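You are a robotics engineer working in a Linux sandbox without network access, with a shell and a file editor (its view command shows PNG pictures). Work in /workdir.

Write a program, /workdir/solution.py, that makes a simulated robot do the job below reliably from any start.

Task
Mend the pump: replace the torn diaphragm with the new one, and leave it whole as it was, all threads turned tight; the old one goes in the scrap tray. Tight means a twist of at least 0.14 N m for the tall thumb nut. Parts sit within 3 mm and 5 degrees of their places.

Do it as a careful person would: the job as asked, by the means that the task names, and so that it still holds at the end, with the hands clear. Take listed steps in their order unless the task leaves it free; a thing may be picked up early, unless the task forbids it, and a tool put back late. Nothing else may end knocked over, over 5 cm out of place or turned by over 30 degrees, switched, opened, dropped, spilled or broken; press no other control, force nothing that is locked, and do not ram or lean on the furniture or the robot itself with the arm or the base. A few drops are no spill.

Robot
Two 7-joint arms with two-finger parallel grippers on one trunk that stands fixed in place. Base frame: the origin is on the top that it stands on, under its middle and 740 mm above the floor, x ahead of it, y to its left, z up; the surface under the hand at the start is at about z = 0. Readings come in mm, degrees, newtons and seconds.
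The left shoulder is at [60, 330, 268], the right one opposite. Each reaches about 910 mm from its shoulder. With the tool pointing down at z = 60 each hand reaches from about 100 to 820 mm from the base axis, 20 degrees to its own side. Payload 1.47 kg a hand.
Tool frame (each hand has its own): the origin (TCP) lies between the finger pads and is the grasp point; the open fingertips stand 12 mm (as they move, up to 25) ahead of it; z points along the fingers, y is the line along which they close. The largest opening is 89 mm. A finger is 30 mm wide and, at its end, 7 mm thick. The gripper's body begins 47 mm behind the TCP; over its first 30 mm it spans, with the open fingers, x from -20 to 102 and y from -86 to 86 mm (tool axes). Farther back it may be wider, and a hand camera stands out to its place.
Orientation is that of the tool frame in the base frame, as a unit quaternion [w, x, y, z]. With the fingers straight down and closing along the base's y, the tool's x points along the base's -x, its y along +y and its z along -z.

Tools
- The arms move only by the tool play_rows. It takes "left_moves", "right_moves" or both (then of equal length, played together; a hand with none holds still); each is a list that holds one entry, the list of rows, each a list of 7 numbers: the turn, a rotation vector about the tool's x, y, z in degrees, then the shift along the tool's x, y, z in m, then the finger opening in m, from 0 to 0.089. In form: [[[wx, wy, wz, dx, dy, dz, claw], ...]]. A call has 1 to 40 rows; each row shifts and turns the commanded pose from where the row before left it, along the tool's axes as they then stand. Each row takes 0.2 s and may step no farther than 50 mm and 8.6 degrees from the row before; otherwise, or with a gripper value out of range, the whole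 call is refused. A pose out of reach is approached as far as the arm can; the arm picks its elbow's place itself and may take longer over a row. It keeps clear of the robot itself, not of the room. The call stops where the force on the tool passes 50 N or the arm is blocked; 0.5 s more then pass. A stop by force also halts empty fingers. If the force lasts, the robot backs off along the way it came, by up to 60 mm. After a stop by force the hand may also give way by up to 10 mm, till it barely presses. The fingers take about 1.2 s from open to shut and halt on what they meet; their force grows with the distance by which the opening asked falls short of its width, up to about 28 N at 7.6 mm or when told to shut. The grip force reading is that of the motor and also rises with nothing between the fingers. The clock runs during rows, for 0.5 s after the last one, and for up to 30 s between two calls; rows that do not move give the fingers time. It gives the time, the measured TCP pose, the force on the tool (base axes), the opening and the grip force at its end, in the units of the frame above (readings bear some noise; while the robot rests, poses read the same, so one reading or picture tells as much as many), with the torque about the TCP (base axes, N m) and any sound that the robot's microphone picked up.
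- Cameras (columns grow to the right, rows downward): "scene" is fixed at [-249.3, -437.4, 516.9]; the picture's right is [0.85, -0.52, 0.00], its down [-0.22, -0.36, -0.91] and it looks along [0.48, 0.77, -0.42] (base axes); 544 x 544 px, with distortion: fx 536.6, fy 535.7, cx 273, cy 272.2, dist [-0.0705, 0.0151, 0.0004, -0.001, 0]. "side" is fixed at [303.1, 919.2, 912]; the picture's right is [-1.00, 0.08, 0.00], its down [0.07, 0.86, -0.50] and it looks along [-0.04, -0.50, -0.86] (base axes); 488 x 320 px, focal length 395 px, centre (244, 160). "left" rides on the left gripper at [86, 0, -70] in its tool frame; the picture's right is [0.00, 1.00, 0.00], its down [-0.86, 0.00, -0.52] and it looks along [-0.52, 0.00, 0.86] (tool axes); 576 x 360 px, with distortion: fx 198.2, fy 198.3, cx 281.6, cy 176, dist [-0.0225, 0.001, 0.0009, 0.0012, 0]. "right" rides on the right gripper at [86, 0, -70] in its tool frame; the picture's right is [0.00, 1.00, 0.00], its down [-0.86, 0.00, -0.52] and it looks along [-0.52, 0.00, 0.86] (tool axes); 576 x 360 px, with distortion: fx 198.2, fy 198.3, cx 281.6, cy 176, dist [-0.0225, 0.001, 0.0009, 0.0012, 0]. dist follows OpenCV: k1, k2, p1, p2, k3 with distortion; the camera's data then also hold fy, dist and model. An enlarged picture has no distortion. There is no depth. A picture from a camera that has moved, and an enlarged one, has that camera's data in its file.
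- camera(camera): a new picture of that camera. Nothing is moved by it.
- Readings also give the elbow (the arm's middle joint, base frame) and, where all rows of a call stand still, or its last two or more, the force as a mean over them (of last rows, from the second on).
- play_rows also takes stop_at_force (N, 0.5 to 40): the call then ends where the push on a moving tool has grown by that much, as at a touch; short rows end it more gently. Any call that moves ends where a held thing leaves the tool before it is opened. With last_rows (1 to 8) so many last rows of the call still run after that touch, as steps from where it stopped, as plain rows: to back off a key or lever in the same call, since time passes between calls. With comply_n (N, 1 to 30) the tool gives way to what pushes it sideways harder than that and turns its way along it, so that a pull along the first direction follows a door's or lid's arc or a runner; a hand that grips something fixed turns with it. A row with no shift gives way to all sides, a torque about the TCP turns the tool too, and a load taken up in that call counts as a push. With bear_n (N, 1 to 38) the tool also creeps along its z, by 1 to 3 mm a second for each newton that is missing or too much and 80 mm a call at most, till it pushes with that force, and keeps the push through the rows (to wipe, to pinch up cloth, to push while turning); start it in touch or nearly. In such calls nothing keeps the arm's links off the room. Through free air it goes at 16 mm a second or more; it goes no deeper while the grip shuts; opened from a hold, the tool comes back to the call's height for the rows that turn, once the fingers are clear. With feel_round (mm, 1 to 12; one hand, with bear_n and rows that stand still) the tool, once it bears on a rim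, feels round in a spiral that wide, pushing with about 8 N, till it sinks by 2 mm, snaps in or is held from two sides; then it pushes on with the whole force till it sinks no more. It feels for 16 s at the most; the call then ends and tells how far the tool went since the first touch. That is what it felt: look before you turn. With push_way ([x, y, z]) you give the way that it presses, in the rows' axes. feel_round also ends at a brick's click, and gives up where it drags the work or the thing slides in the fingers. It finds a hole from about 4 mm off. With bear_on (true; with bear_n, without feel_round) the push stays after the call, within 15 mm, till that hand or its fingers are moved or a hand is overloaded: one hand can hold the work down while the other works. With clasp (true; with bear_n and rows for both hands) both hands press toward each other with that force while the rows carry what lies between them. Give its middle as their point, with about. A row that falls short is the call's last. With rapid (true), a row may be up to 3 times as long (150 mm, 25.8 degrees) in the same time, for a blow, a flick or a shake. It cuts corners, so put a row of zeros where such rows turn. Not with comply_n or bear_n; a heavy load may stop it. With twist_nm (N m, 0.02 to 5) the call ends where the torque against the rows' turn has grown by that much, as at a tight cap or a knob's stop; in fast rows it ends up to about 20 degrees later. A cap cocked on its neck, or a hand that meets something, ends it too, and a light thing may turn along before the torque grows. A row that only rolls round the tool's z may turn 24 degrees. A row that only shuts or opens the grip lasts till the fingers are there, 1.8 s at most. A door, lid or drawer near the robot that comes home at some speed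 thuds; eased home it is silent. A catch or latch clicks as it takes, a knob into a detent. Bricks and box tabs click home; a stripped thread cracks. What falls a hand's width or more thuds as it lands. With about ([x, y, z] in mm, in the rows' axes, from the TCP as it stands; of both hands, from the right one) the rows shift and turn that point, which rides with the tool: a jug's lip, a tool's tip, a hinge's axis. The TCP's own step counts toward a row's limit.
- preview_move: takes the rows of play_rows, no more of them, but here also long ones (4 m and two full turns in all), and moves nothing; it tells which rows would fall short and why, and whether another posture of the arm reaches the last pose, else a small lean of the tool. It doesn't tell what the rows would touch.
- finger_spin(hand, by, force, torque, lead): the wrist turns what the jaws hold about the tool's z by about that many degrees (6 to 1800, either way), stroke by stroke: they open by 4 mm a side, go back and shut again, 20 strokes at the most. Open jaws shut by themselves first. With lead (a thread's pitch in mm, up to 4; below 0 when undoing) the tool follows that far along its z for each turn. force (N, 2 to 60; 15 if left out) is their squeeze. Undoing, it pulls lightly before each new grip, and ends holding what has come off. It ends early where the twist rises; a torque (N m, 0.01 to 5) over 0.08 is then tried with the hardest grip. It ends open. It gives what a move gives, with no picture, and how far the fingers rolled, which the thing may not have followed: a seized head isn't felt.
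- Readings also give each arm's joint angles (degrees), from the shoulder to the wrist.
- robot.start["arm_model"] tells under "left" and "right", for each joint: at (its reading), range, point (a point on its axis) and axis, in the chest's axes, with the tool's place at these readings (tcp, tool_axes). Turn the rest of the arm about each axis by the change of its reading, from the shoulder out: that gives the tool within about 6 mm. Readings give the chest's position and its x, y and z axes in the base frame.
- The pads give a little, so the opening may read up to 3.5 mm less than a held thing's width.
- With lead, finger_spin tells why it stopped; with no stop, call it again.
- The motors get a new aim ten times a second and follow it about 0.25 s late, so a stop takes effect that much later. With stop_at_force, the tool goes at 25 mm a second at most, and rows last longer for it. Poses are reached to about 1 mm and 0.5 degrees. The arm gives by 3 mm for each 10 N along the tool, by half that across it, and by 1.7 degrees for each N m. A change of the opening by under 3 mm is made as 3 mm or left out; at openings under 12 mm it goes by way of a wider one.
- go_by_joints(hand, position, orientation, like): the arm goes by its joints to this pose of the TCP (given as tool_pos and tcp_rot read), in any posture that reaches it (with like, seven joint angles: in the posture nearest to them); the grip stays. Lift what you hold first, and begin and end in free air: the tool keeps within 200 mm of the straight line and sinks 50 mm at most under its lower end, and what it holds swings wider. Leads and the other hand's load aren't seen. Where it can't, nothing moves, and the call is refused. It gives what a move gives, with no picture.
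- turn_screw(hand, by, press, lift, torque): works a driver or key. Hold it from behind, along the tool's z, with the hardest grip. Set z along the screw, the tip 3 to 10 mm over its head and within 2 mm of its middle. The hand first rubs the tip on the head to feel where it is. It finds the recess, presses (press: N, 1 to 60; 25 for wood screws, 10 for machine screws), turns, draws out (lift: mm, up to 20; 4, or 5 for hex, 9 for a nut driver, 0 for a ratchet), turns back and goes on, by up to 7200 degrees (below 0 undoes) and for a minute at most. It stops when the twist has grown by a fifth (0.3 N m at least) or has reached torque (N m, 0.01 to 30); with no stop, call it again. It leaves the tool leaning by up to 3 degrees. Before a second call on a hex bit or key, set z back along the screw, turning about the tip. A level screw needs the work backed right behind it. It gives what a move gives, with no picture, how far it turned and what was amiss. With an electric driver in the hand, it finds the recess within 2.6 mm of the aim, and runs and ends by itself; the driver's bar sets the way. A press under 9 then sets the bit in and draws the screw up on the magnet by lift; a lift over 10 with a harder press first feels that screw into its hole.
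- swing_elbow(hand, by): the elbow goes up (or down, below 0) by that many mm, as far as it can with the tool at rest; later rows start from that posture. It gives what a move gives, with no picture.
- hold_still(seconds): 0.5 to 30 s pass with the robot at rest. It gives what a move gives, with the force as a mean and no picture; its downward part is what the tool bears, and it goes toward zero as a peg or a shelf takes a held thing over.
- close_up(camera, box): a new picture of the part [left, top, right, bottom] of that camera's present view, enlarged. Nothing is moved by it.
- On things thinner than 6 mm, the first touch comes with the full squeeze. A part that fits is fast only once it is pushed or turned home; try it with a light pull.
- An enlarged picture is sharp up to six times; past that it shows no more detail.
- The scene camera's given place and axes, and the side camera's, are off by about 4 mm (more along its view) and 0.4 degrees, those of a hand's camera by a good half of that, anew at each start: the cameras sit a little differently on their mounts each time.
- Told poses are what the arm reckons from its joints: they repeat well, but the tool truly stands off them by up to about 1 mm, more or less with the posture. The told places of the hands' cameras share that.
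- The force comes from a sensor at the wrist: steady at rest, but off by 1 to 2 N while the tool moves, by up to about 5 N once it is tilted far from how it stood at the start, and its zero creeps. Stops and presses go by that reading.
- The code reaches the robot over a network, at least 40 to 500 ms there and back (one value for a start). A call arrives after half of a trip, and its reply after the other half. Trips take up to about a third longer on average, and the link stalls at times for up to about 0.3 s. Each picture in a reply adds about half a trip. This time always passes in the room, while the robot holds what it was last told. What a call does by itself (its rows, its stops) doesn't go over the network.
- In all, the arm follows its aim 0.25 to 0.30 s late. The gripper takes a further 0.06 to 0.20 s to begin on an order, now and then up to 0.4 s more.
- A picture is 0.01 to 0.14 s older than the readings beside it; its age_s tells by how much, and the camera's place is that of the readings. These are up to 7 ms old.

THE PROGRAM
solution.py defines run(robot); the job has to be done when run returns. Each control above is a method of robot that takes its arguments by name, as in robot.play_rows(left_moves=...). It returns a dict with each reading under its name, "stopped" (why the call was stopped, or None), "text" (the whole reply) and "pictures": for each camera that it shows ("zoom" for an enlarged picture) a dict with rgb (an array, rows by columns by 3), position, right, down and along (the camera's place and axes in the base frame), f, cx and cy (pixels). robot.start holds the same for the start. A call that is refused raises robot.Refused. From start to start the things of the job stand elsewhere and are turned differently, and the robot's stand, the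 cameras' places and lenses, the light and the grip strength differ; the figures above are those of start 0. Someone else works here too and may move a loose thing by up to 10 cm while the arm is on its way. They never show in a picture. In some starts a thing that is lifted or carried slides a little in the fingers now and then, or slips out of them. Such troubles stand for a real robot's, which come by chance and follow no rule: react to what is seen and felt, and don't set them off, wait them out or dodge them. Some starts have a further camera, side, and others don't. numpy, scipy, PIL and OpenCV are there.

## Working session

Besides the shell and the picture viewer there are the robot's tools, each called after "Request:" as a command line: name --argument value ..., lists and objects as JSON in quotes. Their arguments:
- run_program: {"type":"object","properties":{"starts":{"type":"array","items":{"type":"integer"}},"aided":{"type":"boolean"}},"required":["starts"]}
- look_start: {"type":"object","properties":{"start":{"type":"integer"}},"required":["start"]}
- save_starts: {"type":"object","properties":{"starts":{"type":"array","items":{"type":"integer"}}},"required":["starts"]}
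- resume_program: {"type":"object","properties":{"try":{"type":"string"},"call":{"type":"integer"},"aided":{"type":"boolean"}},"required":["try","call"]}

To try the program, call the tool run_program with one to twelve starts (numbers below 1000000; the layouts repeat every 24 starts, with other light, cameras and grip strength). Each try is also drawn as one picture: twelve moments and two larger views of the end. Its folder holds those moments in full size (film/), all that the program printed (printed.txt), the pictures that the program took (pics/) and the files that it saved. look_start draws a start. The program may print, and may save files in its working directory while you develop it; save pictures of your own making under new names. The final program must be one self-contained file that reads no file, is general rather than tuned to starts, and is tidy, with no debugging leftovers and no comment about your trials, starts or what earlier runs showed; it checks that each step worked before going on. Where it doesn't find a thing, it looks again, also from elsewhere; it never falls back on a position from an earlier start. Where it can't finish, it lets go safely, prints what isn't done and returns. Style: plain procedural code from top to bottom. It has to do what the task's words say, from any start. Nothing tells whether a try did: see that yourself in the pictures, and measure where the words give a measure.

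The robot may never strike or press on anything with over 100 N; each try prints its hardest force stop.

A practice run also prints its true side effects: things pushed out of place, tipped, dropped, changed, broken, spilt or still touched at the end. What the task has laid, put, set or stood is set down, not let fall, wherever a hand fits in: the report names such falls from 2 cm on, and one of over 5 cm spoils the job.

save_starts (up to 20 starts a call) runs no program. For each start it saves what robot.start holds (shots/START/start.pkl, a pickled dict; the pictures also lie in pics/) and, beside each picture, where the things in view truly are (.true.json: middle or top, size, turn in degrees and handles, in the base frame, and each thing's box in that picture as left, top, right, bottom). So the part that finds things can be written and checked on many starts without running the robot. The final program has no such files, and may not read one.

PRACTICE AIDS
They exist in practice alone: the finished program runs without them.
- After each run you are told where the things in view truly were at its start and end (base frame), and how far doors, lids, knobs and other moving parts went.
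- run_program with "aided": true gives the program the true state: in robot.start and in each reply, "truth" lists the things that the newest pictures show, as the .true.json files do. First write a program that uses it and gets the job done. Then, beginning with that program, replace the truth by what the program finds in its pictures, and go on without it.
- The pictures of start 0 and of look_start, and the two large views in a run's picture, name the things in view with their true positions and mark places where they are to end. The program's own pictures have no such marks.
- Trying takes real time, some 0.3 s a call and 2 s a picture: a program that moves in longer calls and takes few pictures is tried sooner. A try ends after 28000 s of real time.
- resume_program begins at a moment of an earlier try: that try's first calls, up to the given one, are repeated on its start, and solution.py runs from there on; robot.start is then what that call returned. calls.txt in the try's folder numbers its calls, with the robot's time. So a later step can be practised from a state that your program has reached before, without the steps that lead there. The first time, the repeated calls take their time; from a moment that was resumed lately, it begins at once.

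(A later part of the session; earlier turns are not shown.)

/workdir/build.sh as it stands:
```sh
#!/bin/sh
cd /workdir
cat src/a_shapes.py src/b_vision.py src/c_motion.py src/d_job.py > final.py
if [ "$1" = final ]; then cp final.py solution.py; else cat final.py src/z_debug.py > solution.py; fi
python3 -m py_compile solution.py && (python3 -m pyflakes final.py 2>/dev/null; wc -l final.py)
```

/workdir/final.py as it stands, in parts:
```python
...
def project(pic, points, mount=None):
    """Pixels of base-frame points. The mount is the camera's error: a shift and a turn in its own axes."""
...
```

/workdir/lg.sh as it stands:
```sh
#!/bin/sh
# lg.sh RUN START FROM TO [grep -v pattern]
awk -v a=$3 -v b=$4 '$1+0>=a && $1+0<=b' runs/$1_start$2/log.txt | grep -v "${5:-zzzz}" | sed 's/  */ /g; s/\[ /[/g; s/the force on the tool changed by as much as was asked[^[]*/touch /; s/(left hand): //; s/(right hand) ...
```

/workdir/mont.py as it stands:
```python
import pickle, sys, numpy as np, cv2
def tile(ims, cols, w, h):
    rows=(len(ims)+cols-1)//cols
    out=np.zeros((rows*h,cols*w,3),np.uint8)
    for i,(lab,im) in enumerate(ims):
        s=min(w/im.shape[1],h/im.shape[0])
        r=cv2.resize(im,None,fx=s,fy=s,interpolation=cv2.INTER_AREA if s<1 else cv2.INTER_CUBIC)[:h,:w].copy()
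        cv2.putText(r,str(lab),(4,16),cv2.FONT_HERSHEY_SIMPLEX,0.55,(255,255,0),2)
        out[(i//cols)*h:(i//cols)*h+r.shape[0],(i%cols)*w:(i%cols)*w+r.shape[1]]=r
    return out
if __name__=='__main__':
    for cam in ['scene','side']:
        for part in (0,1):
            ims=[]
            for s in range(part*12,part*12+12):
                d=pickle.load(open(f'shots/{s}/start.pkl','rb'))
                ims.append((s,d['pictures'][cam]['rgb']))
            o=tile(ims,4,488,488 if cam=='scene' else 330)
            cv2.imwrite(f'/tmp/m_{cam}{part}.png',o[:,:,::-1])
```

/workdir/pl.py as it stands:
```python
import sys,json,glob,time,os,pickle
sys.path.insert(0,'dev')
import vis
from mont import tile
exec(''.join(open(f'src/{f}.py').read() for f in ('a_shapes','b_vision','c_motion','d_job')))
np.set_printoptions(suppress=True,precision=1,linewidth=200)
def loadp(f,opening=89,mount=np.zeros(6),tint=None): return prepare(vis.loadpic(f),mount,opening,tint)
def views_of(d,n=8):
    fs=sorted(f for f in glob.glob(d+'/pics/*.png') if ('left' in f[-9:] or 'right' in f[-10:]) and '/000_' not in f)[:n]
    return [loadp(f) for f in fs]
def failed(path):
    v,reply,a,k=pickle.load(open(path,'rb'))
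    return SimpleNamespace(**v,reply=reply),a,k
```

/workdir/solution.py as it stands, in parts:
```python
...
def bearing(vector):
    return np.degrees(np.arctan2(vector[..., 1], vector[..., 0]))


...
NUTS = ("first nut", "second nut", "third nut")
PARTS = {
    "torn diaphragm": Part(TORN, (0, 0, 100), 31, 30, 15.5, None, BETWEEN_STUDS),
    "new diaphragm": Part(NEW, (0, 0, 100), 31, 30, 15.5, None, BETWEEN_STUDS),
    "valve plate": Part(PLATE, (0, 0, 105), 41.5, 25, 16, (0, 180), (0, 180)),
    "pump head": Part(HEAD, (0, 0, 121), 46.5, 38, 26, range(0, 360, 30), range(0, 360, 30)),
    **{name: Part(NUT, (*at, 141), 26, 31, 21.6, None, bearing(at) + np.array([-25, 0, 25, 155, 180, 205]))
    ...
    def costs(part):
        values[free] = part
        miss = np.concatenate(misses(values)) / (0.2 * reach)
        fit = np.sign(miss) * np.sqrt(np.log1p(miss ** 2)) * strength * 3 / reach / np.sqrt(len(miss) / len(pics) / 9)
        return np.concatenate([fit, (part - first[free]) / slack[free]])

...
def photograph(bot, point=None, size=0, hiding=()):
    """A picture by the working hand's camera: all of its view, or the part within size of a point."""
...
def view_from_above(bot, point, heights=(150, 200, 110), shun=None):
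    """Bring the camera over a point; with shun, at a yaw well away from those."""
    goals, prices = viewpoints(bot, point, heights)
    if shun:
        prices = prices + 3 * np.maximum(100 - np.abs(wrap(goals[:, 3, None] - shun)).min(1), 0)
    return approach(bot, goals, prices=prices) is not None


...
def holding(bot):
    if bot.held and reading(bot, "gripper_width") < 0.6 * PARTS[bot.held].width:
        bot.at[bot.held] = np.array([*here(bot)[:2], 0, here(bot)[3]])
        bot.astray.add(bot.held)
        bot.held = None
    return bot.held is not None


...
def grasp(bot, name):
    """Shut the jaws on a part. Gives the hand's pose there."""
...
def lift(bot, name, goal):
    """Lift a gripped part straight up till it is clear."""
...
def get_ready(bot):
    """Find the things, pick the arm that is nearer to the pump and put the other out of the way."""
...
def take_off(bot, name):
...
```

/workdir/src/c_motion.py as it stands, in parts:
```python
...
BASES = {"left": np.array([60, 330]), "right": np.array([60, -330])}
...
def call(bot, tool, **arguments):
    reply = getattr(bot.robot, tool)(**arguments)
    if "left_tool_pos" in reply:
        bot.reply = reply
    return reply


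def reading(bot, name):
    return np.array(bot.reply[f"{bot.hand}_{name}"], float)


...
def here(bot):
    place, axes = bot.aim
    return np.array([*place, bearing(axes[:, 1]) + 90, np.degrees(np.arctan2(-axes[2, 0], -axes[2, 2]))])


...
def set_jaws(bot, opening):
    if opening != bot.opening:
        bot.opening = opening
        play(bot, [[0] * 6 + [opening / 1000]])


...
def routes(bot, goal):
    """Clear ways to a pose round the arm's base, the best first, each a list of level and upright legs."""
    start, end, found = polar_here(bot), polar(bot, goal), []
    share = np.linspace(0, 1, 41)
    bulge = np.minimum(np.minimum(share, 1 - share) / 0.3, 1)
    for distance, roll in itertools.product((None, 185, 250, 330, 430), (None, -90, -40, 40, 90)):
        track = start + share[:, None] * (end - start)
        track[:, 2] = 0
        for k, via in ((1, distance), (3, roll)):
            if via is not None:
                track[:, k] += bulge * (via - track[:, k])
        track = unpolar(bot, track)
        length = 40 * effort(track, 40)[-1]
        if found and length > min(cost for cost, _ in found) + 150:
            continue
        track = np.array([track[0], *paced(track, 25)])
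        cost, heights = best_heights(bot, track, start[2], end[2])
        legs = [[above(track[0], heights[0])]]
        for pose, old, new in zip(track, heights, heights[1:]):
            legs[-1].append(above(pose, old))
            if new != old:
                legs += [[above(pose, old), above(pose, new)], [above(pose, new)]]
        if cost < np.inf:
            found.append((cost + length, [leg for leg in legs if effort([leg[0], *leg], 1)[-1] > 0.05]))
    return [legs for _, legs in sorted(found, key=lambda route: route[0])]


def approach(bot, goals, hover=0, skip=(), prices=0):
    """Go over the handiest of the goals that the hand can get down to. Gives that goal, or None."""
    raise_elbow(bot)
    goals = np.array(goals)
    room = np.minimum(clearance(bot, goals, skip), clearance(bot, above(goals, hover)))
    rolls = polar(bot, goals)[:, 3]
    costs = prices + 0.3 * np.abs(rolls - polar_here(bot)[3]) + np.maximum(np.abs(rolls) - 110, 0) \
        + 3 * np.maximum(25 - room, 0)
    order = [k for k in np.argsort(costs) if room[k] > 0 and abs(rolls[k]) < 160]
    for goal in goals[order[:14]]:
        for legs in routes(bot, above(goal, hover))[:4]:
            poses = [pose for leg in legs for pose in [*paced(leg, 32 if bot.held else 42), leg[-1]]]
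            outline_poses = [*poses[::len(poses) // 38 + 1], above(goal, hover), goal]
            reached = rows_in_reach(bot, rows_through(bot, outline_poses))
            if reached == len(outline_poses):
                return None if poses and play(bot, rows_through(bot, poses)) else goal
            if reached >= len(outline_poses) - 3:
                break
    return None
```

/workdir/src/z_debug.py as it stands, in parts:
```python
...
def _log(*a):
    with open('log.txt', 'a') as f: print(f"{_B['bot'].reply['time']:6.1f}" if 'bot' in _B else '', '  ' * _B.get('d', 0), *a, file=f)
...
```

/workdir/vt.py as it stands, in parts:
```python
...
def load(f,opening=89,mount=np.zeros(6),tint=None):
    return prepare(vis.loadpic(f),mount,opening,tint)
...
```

```bash
cd /workdir && cp -r src src_v1 && python3 - <<'E'
def sub(f,a,b):
    s=open(f).read(); assert s.count(a)==1,(a,s.count(a)); open(f,'w').write(s.replace(a,b))
C='src/c_motion.py'
sub(C,'''    bulge = np.minimum(np.minimum(share, 1 - share) / 0.3, 1)
    for distance, roll in itertools.product((None, 185, 250, 330, 430), (None, -90, -40, 40, 90)):
        track = start + share[:, None] * (end - start)
        track[:, 2] = 0
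        for k, via in ((1, distance), (3, roll)):
            if via is not None:
                track[:, k] += bulge * (via - track[:, k])
''','''    detours = [(None, 1), *[(via, 0.3) for via in (185, 250, 330, 430)], *[(via, 0.025) for via in (165, 205, 260)]]
    for (distance, ramp), roll in itertools.product(detours, (None, -90, -40, 40, 90)):
        track = start + share[:, None] * (end - start)
        track[:, 2] = 0
        for k, via, part in ((1, distance, ramp), (3, roll, 0.3)):
            if via is not None:
                track[:, k] += np.minimum(np.minimum(share, 1 - share) / part, 1) * (via - track[:, k])
''')
sub(C,'''    order = [k for k in np.argsort(costs) if room[k] > 0 and abs(rolls[k]) < 160]
    for goal in goals[order[:14]]:
        for legs''','''    costs[(room <= 0) | (np.abs(rolls) > 160)] = np.inf
    for _ in range(min(np.isfinite(costs).sum(), 16)):
        goal = goals[costs.argmin()]
        costs[costs.argmin()] = np.inf
        costs += 60 * (np.linalg.norm(goals[:, :3] - goal[:3], axis=1) < 80)
        for legs''')
E
cat > dev/x2.py <<'E'

def run(robot):
    import pickle
    bot = SimpleNamespace(robot=robot, reply=robot.start, views=[], tint={}, at={}, held=None, astray=set(),
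                          mount={hand: np.zeros(6) for hand in BASES},
                          fitted={name: part.seat for name, part in PARTS.items() if name != "new diaphragm"})
    get_ready(bot)
    rng = np.random.default_rng(int(abs(bot.at['pump'][0]) * 100))
    data = []
    for k, name in enumerate(NUTS):
        take_off(bot, name)
        lift(bot, name, grasp(bot, name))
        p = here(bot); goal = approach(bot, [np.array([*p[:2], z, bearing(p[:2] - BASES[bot.hand]) + r, l]) for r in (-40, 0, 40) for z, l in [((60, -30), (130, 0), (50, -45))[k]]])
        if not holding(bot): continue
        set_jaws(bot, 40); bot.held = None
        approach(bot, [np.array([*p[:2], 250, y, 0]) for y in range(0, 360, 30)])
        tr = call(bot, 'camera', camera=bot.hand)['truth']
        known = [bot.at[n][:2] for n in NUTS if n != name]
        tr = [t for t in tr if 'nut' in t['name'] and t['centre'][2] < 60 and all(np.linalg.norm(np.array(t['centre'][:2]) - q) > 20 for q in known)]
        if not tr: continue
        t = tr[0]; _log('NUT', t); bot.at[name] = np.array([*t['centre'][:2], 0, 0.]); set_jaws(bot, 32)
        def snap(size):
            pic = photograph(bot, bot.at[name][:3] + [0, 0, 10], size)
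            data.append((t, size, {k: v for k, v in pic.items() if k not in ('log', 'colour', 'clear')}, bot.tint[bot.hand], reading(bot, 'gripper_width')))
        for roll in (-90, 0, 90):
            q = bot.at[name][:2] + rng.normal(0, 3, 2)
            if approach(bot, [np.array([*q, 26, bearing(q - BASES[bot.hand]) + roll + rng.normal(0, 20), 0])], 55, [name]) is not None: snap(65)
        yaws = []
        for size in (130, 200):
            view_from_above(bot, bot.at[name][:3] + [*rng.normal(0, 40, 2), 0], (170, 220, 120), yaws); yaws.append(here(bot)[3]); snap(size)
        pickle.dump(data, open('nuts.pkl', 'wb'))
E
./build.sh; cat dev/x2.py >> solution.py
```

```text
1244 final.py
```

Request:
run_program --starts '[13,14,15,16,17,21]' --aided true

```text
start 13: the program ran to its end; ended at 433 s after 229 calls; force stops 0; side effects: none; picture: runs/019_start13/film.png
truly, at the start (base frame, mm): vacuum pump middle [252.0, 364.0, 78.0], turned -72.0 degrees; new diaphragm middle [-133.0, 162.0, 25.0], turned -133.0 degrees; valve plate middle [271.0, 306.0, 119.0], turned -72.0 degrees; pump head middle [273.0, 299.0, 139.0], turned -72.0 degrees; tall thumb nut middle [308.0, 318.0, 154.0], turned -72.0 degrees; tall thumb nut middle [244.0, 335.0, 154.0], turned -72.0 degrees; tall thumb nut middle [265.0, 268.0, 154.0], turned -72.0 degrees; scrap top [446.0, 627.0, 4.0], turned -116.0 degrees; pump leaflet middle [466.0, 80.0, 133.0], turned -120.0 degrees
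truly, at the end (base frame, mm): vacuum pump middle [253.0, 363.0, 78.0], turned -73.0 degrees; new diaphragm middle [-133.0, 162.0, 25.0], turned -133.0 degrees; valve plate middle [271.0, 306.0, 119.0], turned -73.0 degrees; pump head middle [273.0, 299.0, 139.0], turned -73.0 degrees; tall thumb nut middle [403.0, 307.0, 13.0], turned 95.0 degrees; tall thumb nut middle [323.0, 450.0, 13.0], turned 32.0 degrees; tall thumb nut middle [392.0, 377.0, 10.0], turned 79.0 degrees; scrap top [446.0, 627.0, 4.0], turned -116.0 degrees; scrap tray middle [446.0, 627.0, 13.0], turned -116.0 degrees; pump leaflet middle [466.0, 80.0, 133.0], turned -120.0 degrees

start 14: the program ran to its end; ended at 483 s after 235 calls; force stops 0; side effects: none; picture: runs/019_start14/film.png
truly, at the start (base frame, mm): vacuum pump middle [163.0, 91.0, 78.0], turned -78.0 degrees; new diaphragm middle [103.0, -108.0, 25.0], turned -84.0 degrees; valve plate middle [175.0, 32.0, 119.0], turned -78.0 degrees; pump head middle [176.0, 25.0, 139.0], turned -78.0 degrees; tall thumb nut middle [213.0, 40.0, 154.0], turned -78.0 degrees; tall thumb nut middle [151.0, 63.0, 154.0], turned -78.0 degrees; tall thumb nut middle [166.0, -6.0, 154.0], turned -78.0 degrees; scrap top [105.0, 642.0, 4.0], turned -82.0 degrees; pump leaflet middle [430.0, 364.0, 133.0], turned -102.0 degrees
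truly, at the end (base frame, mm): vacuum pump middle [163.0, 91.0, 78.0], turned -78.0 degrees; new diaphragm middle [103.0, -108.0, 25.0], turned -84.0 degrees; valve plate middle [175.0, 32.0, 119.0], turned -78.0 degrees; pump head middle [176.0, 25.0, 139.0], turned -78.0 degrees; tall thumb nut middle [302.0, -13.0, 10.0], turned -1.0 degrees; tall thumb nut middle [226.0, -137.0, 10.0], turned 139.0 degrees; tall thumb nut middle [294.0, -84.0, 10.0], turned -20.0 degrees; scrap top [105.0, 642.0, 4.0], turned -82.0 degrees; spares board middle [103.0, -108.0, 9.0], turned -84.0 degrees; pump leaflet middle [431.0, 367.0, 133.0], turned -102.0 degrees

start 15: the program ran to its end; ended at 455 s after 228 calls; force stops 0; side effects: none; picture: runs/019_start15/film.png
truly, at the start (base frame, mm): vacuum pump middle [157.0, -141.0, 78.0], turned 84.0 degrees; new diaphragm middle [254.0, 185.0, 25.0], turned 112.0 degrees; valve plate middle [164.0, -82.0, 119.0], turned 84.0 degrees; pump head middle [165.0, -74.0, 139.0], turned 84.0 degrees; tall thumb nut middle [125.0, -77.0, 154.0], turned 84.0 degrees; tall thumb nut middle [176.0, -119.0, 154.0], turned 84.0 degrees; tall thumb nut middle [184.0, -48.0, 154.0], turned 84.0 degrees; scrap top [133.0, -488.0, 4.0], turned 57.0 degrees
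truly, at the end (base frame, mm): vacuum pump middle [157.0, -141.0, 78.0], turned 84.0 degrees; new diaphragm middle [254.0, 185.0, 25.0], turned 112.0 degrees; valve plate middle [164.0, -82.0, 119.0], turned 84.0 degrees; pump head middle [164.0, -75.0, 139.0], turned 84.0 degrees; tall thumb nut middle [209.0, 34.0, 10.0], turned -113.0 degrees; tall thumb nut middle [123.0, 78.0, 10.0], turned -77.0 degrees; tall thumb nut middle [260.0, 2.0, 13.0], turned -81.0 degrees; scrap top [133.0, -488.0, 4.0], turned 57.0 degrees; spares board middle [254.0, 185.0, 9.0], turned 112.0 degrees

start 16: the program ran to its end; ended at 444 s after 235 calls; force stops 0; side effects: none; picture: runs/019_start16/film.png
truly, at the start (base frame, mm): vacuum pump middle [175.0, -153.0, 78.0], turned 106.0 degrees; new diaphragm middle [158.0, 155.0, 25.0], turned 108.0 degrees; valve plate middle [159.0, -95.0, 119.0], turned 106.0 degrees; pump head middle [157.0, -88.0, 139.0], turned 106.0 degrees; tall thumb nut middle [121.0, -105.0, 154.0], turned 106.0 degrees; tall thumb nut middle [184.0, -125.0, 154.0], turned 106.0 degrees; tall thumb nut middle [165.0, -56.0, 154.0], turned 106.0 degrees; scrap top [199.0, -583.0, 4.0], turned 92.0 degrees; scrap tray middle [199.0, -583.0, 13.0], turned 92.0 degrees
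truly, at the end (base frame, mm): vacuum pump middle [175.0, -153.0, 78.0], turned 106.0 degrees; new diaphragm middle [158.0, 155.0, 25.0], turned 108.0 degrees; valve plate middle [159.0, -95.0, 119.0], turned 105.0 degrees; pump head middle [156.0, -88.0, 139.0], turned 106.0 degrees; tall thumb nut middle [261.0, -21.0, 13.0], turned 125.0 degrees; tall thumb nut middle [205.0, 37.0, 13.0], turned -122.0 degrees; tall thumb nut middle [300.0, -143.0, 13.0], turned -78.0 degrees; scrap top [199.0, -583.0, 4.0], turned 92.0 degrees; scrap tray middle [199.0, -583.0, 13.0], turned 92.0 degrees; spares board middle [158.0, 155.0, 9.0], turned 108.0 degrees; pump leaflet middle [-219.0, -220.0, 133.0], turned 95.0 degrees

start 17: the program crashed; ended at 55 s after 39 calls; force stops 0; side effects: none; picture: runs/019_start17/film.png
truly, at the start (base frame, mm): vacuum pump middle [248.0, 274.0, 78.0], turned -113.0 degrees; new diaphragm middle [-122.0, 97.0, 25.0], turned -136.0 degrees; valve plate middle [225.0, 219.0, 119.0], turned -113.0 degrees; pump head middle [222.0, 212.0, 139.0], turned -113.0 degrees; tall thumb nut middle [261.0, 203.0, 154.0], turned -113.0 degrees; tall thumb nut middle [223.0, 258.0, 154.0], turned -113.0 degrees; tall thumb nut middle [196.0, 193.0, 154.0], turned -113.0 degrees; scrap top [395.0, 667.0, 4.0], turned -130.0 degrees; pump leaflet middle [501.0, 135.0, 133.0], turned -117.0 degrees; scrap tray middle [395.0, 667.0, 13.0], turned -130.0 degrees
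truly, at the end (base frame, mm): vacuum pump middle [248.0, 274.0, 78.0], turned -113.0 degrees; new diaphragm middle [-122.0, 97.0, 25.0], turned -136.0 degrees; valve plate middle [225.0, 219.0, 119.0], turned -113.0 degrees; pump head middle [222.0, 212.0, 139.0], turned -113.0 degrees; tall thumb nut middle [261.0, 203.0, 154.0], turned -113.0 degrees; tall thumb nut middle [223.0, 258.0, 154.0], turned -113.0 degrees; tall thumb nut middle [196.0, 193.0, 154.0], turned -113.0 degrees; scrap top [395.0, 667.0, 4.0], turned -130.0 degrees; pump leaflet middle [501.0, 135.0, 133.0], turned -117.0 degrees; spares board middle [-122.0, 97.0, 9.0], turned -136.0 degrees
Traceback (most recent call last):
  File "solution.py", line 1313, in run
    get_ready(bot)
    ~~~~~~~~~^^^^^
  File "solution.py", line 1265, in g
    try: r = f(*a, **k)
             ~^^^^^^^^^
  File "solution.py", line 1152, in get_ready
    calibrate(bot)
    ~~~~~~~~~^^^^^
  File "solution.py", line 801, in calibrate
    raise Unfinished("the pump doesn't look as it should")
<run_path>.Unfinished: the pump doesn't look as it should

start 21: the program ran to its end; ended at 471 s after 217 calls; force stops 0; side effects: none; picture: runs/019_start21/film.png
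truly, at the start (base frame, mm): vacuum pump middle [199.0, -86.0, 78.0], turned 159.0 degrees; new diaphragm middle [257.0, 187.0, 25.0], turned 113.0 degrees; valve plate middle [143.0, -64.0, 119.0], turned 159.0 degrees; pump head middle [136.0, -61.0, 139.0], turned 159.0 degrees; tall thumb nut middle [129.0, -100.0, 154.0], turned 159.0 degrees; tall thumb nut middle [182.0, -61.0, 154.0], turned 159.0 degrees; tall thumb nut middle [116.0, -35.0, 154.0], turned 159.0 degrees; scrap top [188.0, -613.0, 4.0], turned 113.0 degrees; scrap tray middle [188.0, -613.0, 13.0], turned 113.0 degrees; spares board middle [257.0, 187.0, 9.0], turned 113.0 degrees
truly, at the end (base frame, mm):
```

```bash
cd /workdir; ls runs/019_*/nuts.pkl; grep -h "NUT {" runs/019_*/log.txt | sed 's/.*centre/centre/; s/.size.*yaw/ yaw/' | cut -c1-70; echo; W=150 ./lg.sh 019 17 20 60 | grep "locate\|refine\|spot"; echo; grep "pump leaf" runs/019_start14/log.txt | sed 's/  */ /g; s/TRUTH.*pump leaf/pump leaf/' | cut -c1-150; grep spot_in runs/019_start14/log.txt | tail -1; tail -3 runs/019_start21/log.txt | cut -c1-200
```

```text
runs/019_start13/nuts.pkl
runs/019_start14/nuts.pkl
runs/019_start15/nuts.pkl
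runs/019_start16/nuts.pkl
runs/019_start21/nuts.pkl
centre': [403.0, 307.0, 13.0],  yaw': 95.0, 'tilt': 0, 'foot_top_z': [
centre': [323.0, 450.0, 13.0],  yaw': 32.0, 'tilt': 180, 'foot_top_z':
centre': [392.0, 377.0, 10.0],  yaw': 79.0, 'tilt': 76, 'foot_top_z': 
centre': [302.0, -13.0, 10.0],  yaw': -1.0, 'tilt': 76, 'foot_top_z': 
centre': [226.0, -137.0, 10.0],  yaw': 139.0, 'tilt': 76, 'foot_top_z'
centre': [294.0, -84.0, 10.0],  yaw': -20.0, 'tilt': 76, 'foot_top_z':
centre': [209.0, 34.0, 10.0],  yaw': -113.0, 'tilt': 76, 'foot_top_z':
centre': [123.0, 78.0, 10.0],  yaw': -77.0, 'tilt': 76, 'foot_top_z': 
centre': [260.0, 2.0, 13.0],  yaw': -81.0, 'tilt': 0, 'foot_top_z': [0
centre': [261.0, -21.0, 13.0],  yaw': 125.0, 'tilt': 180, 'foot_top_z'
centre': [205.0, 37.0, 13.0],  yaw': -122.0, 'tilt': 0, 'foot_top_z': 
centre': [300.0, -143.0, 13.0],  yaw': -78.0, 'tilt': 0, 'foot_top_z':
centre': [255.0, 29.0, 10.0],  yaw': 13.0, 'tilt': 76, 'foot_top_z': [
centre': [134.0, 100.0, 10.0],  yaw': -55.0, 'tilt': 76, 'foot_top_z':

 23.2 spot_in_views 10 8 -> ([230. 220. 0. 248.], 0.40) 
 23.2 spot_in_views 10 8 -> ([400. 670. 0. 232.], 0.53) 
 23.2 spot_in_views 7 8 -> ([-123. 103. 0. 128.], 0.36) 
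 23.2 spot_in_views 14 8 -> ([500. 124. 0. 240.], 0.51) 
 31.9 locate [230. 220. 0. 248.] 110 40 -> ([225.63 215.21 -0.55 246.8 ], 0.61) 
 54.5 refine [225.63 215.21 -0.55 246.8 ] -> ([225.25 214.97 -0.55 246.73], [-0.13 -0.09 -0.67 0.03 0.04 0.01], 0.54) 
 54.5 refine [225.25 214.97 -0.55 246.73] -> ([225.16 215.03 -0.52 246.74], [-0.05 -0.05 -0.67 0.03 0.06 0. ], 0.54) 

 3.3 pic call 3 at [380.9 410.5 470.1] roll 135 elb -2 pump leaf', [430.0, 364.0, 133.0], -102.0, 0)]
 478.2 pic call 232 at [271.4 -25.2 169.8] roll -61 elb -36 pump leaf', [431.0, 367.0, 133.0], -102.0, 0)]
  26.1    spot_in_views 14 8 -> ([418. 364.   0. 256.], 0.53) 
 465.5  approach -> None 
 470.0  approach -> [192.34  80.06 250.   180.     0.  ] 
 470.0  pic call 217 at [192.8  79.2 250.5] roll 108 elb -13
```

```bash
cd /workdir && cat > /tmp/t.py <<'E'
exec(open('pl.py').read())
out=[]
for f in sorted(glob.glob('runs/019_*/nuts.pkl')):
    D=pickle.load(open(f,'rb'))
    for i,(t,size,pic,tint,w) in enumerate(D):
        if size==65 and i%5==1 or (size==200 and len(out)<0):
            u=project(pic,np.array(t['centre'],float)).astype(int); im=cv2.copyMakeBorder(pic['rgb'][:,:,::-1],100,100,100,100,cv2.BORDER_CONSTANT)
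            out.append((f"{f[14:16]} tilt{t['tilt']}",im[u[1]:u[1]+200,u[0]:u[0]+200]))
cv2.imwrite('/tmp/a.png',tile(out,7,200,200))
E
python3 /tmp/t.py
```

```text
(no output)
```

View /tmp/a.png

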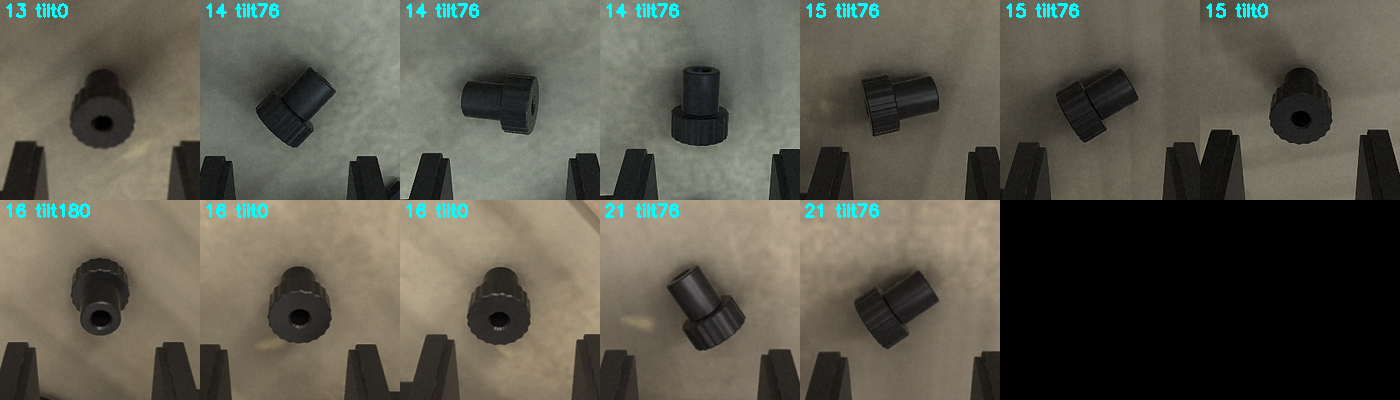

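```bash
cd /workdir && ls && wc -l src/*.py && cat src/a_shapes.py
```

```text
__pycache__
build.sh
dev
final.py
lay.py
lg.sh
mont.py
mounts.json
pics
pl.py
runs
shots
show.py
solution.py
src
src_v1
start0
summ.py
t1.py
t2.py
t3.py
t4.py
t5.py
t6.py
t7.py
t8.py
tables.json
truth24.json
truth24.py
vt.py
  143 src/a_shapes.py
  250 src/b_vision.py
  271 src/c_motion.py
  580 src/d_job.py
   62 src/z_debug.py
 1306 total
"""Replace the diaphragm of the vacuum pump.

Lengths are in mm and angles in degrees, in the base frame. The pose of a thing
is [x, y, z, yaw] of the middle of its underside. The pose of a hand is
[x, y, z, yaw, lean] of the TCP: fingers down, the camera's side toward yaw,
and the wrist leaning that way by lean.
"""
import itertools
import re
from collections import namedtuple
from types import SimpleNamespace

import cv2
import numpy as np
from scipy.optimize import least_squares
from scipy.spatial.transform import Rotation


# ---------------------------------------------------------------- shapes

Solid = namedtuple("Solid", "x y half_x half_y radius low high paint sharp")


def unit(angle):
    return np.stack([np.cos(np.radians(angle)), np.sin(np.radians(angle))], -1)


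def wrap(angle):
    return (angle + 180) % 360 - 180


def bearing(vector):
    return np.degrees(np.arctan2(vector[..., 1], vector[..., 0]))


def spin(yaw):
    c, s = unit(yaw)
    return np.array([[c, -s, 0], [s, c, 0], [0, 0, 1]])


def to_base(pose, points):
    return np.asarray(points, float) @ spin(pose[3]).T + pose[:3]


def to_local(pose, points):
    return (np.asarray(points, float) - pose[:3]) @ spin(pose[3])


def disc(radius, low, high, paint, at=(0, 0), sharp=True):
    return Solid(*at, 0, 0, radius, low, high, paint, sharp)


def block(length, width, low, high, paint, at=(0, 0), sharp=True):
    return Solid(*at, length / 2, width / 2, 0, low, high, paint, sharp)


def shifted(solids, x, y, z):
    return [s._replace(x=s.x + x, y=s.y + y, low=s.low + z, high=s.high + z) for s in solids]


def side_gap(solid, points):
    x = np.abs(points[..., 0] - solid.x) - solid.half_x
    y = np.abs(points[..., 1] - solid.y) - solid.half_y
    return np.hypot(np.maximum(x, 0), np.maximum(y, 0)) + np.minimum(np.maximum(x, y), 0) - solid.radius


def gap(solids, points):
    """Distance from each point to the nearest solid, below zero inside. Flat marks don't count."""
    least = np.full(points.shape[:-1], np.inf)
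    for s in solids:
        if s.high > s.low:
            side, up = side_gap(s, points), np.maximum(s.low - points[..., 2], points[..., 2] - s.high)
            outside = np.hypot(np.maximum(side, 0), np.maximum(up, 0))
            least = np.minimum(least, outside + np.minimum(np.maximum(side, up), 0))
    return least


def outline(solid, height, spacing):
    """Points round a solid at one height, and the bearings of their outward normals."""
    if solid.radius:
        normals = np.linspace(0, 360, int(np.clip(6.3 * solid.radius / spacing, 12, 72)), endpoint=False)
        points = solid.radius * unit(normals)
    else:
        half, points, normals = np.array([solid.half_x, solid.half_y]), [], []
        for normal in (0, 90, 180, 270):
            count = int(np.clip(2 * np.abs(unit(normal + 90)) @ half / spacing, 2, 14))
            points += [half * (unit(normal) + k * unit(normal + 90)) for k in np.linspace(-0.8, 0.8, count)]
            normals += [normal] * count
    return np.column_stack([np.add(points, [solid.x, solid.y]), np.full(len(points), height)]), np.array(normals)


STUDS = 39.2 * unit(np.array([90, 205, 335]))
STUD_TOP = 155
MARK = (0, -44.8)

PUMP = [block(230, 110, 0, 8, "dark", (-60, 0)),
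        block(92, 92, 8, 90, "case", sharp=False),
        block(98, 82, 8, 76, "blue", (-96, 0), sharp=False),
        block(98, 56, 76, 90, "blue", (-96, 0), sharp=False),
        block(24, 76, 8, 90, "dark", (-157, 0), sharp=False),
        block(43, 43, 90, 112, "dark", (-86, 0), sharp=False),
        disc(48, 90, 105, "metal"),
        disc(29.5, 105, 105, "metal"),
        *[disc(2.9, 105, STUD_TOP, None, at) for at in STUDS]]
PLATE = [disc(48, 0, 16, "metal"),
         *[disc(3.8, 16, 16, None, at) for at in STUDS],
         block(6, 6.4, 16, 16, "red", MARK),
         block(38, 16, 16, 27, "brass"),
         *[disc(5.2, 27, 27, "dark", (x, 0)) for x in (-10, 10)]]
HEAD = [disc(48, 0, 20, "metal"),
        *[disc(3.8, 20, 20, None, at) for at in STUDS],
        block(6, 6.4, 20, 20, "red", MARK),
        *[disc(4, 6, 14, "brass", r * unit(25), sharp=False) for r in (53, 59, 65)],
        disc(12.6, 21, 35, "dark")]
NUT = [disc(6.7, 0, 16.5, "dark"), disc(10.8, 16.5, 26, "dark"), disc(3.4, 26, 26, "dark")]
NEW = [disc(28, 0, 4.5, "dark"), disc(10.6, 4.5, 14.5, "metal")]
TORN = [disc(28, 0, 4.5, "worn"), disc(10.6, 4.5, 14.5, "metal")]
TABLE = [block(1360, 800, 0, 0, "table")]
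BOARD = [block(100, 100, 0, 18, "wood")]
TRAY = [block(130, 110, 0, 4, "red", sharp=False),
        *[block(130, 3, 4, 25, "red", (0, y)) for y in (-53.5, 53.5)],
        *[block(3, 110, 4, 25, "red", (x, 0)) for x in (-63.5, 63.5)]]
LEAFLET = [block(420, 193, 0, 3, None),
           *[block(420, 156 - 0.566 * z, z, z + 33, "print", (0, 0.283 * z - 18), False) for z in range(3, 232, 33)],
           block(420, 3, 262, 265, None, (0, 54)),
           *[block(30, 30, z, z, "plain", (x, 0.566 * z - 96), False) for z in (69, 135, 201) for x in (-245, 245)],
           block(400, 12, 300, 300, "plain", (0, 74), False)]

# A part's place on the pump; the TCP's height over its underside, the jaws' opening before the grip
# and in it; the hand's yaws against the part that grip it, and those that fit between the studs.
Part = namedtuple("Part", "shape seat grip opening width yaws pump_yaws")
BETWEEN_STUDS = (32, 90, 148, 212, 270, 328)
NUTS = ("first nut", "second nut", "third nut")
PARTS = {
    "torn diaphragm": Part(TORN, (0, 0, 100), 31, 30, 15.5, None, BETWEEN_STUDS),
    "new diaphragm": Part(NEW, (0, 0, 100), 31, 30, 15.5, None, BETWEEN_STUDS),
    "valve plate": Part(PLATE, (0, 0, 105), 41.5, 25, 16, (0, 180), (0, 180)),
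    "pump head": Part(HEAD, (0, 0, 121), 46.5, 38, 26, range(0, 360, 30), range(0, 360, 30)),
    **{name: Part(NUT, (*at, 141), 26, 31, 21.6, None, bearing(at) + np.array([-25, 0, 25, 155, 180, 205]))
       for name, at in zip(NUTS, STUDS)},
}
SHAPES = {"pump": PUMP, "tray": TRAY, "board": BOARD, "leaflet": LEAFLET,
          **{name: part.shape for name, part in PARTS.items()}}
```

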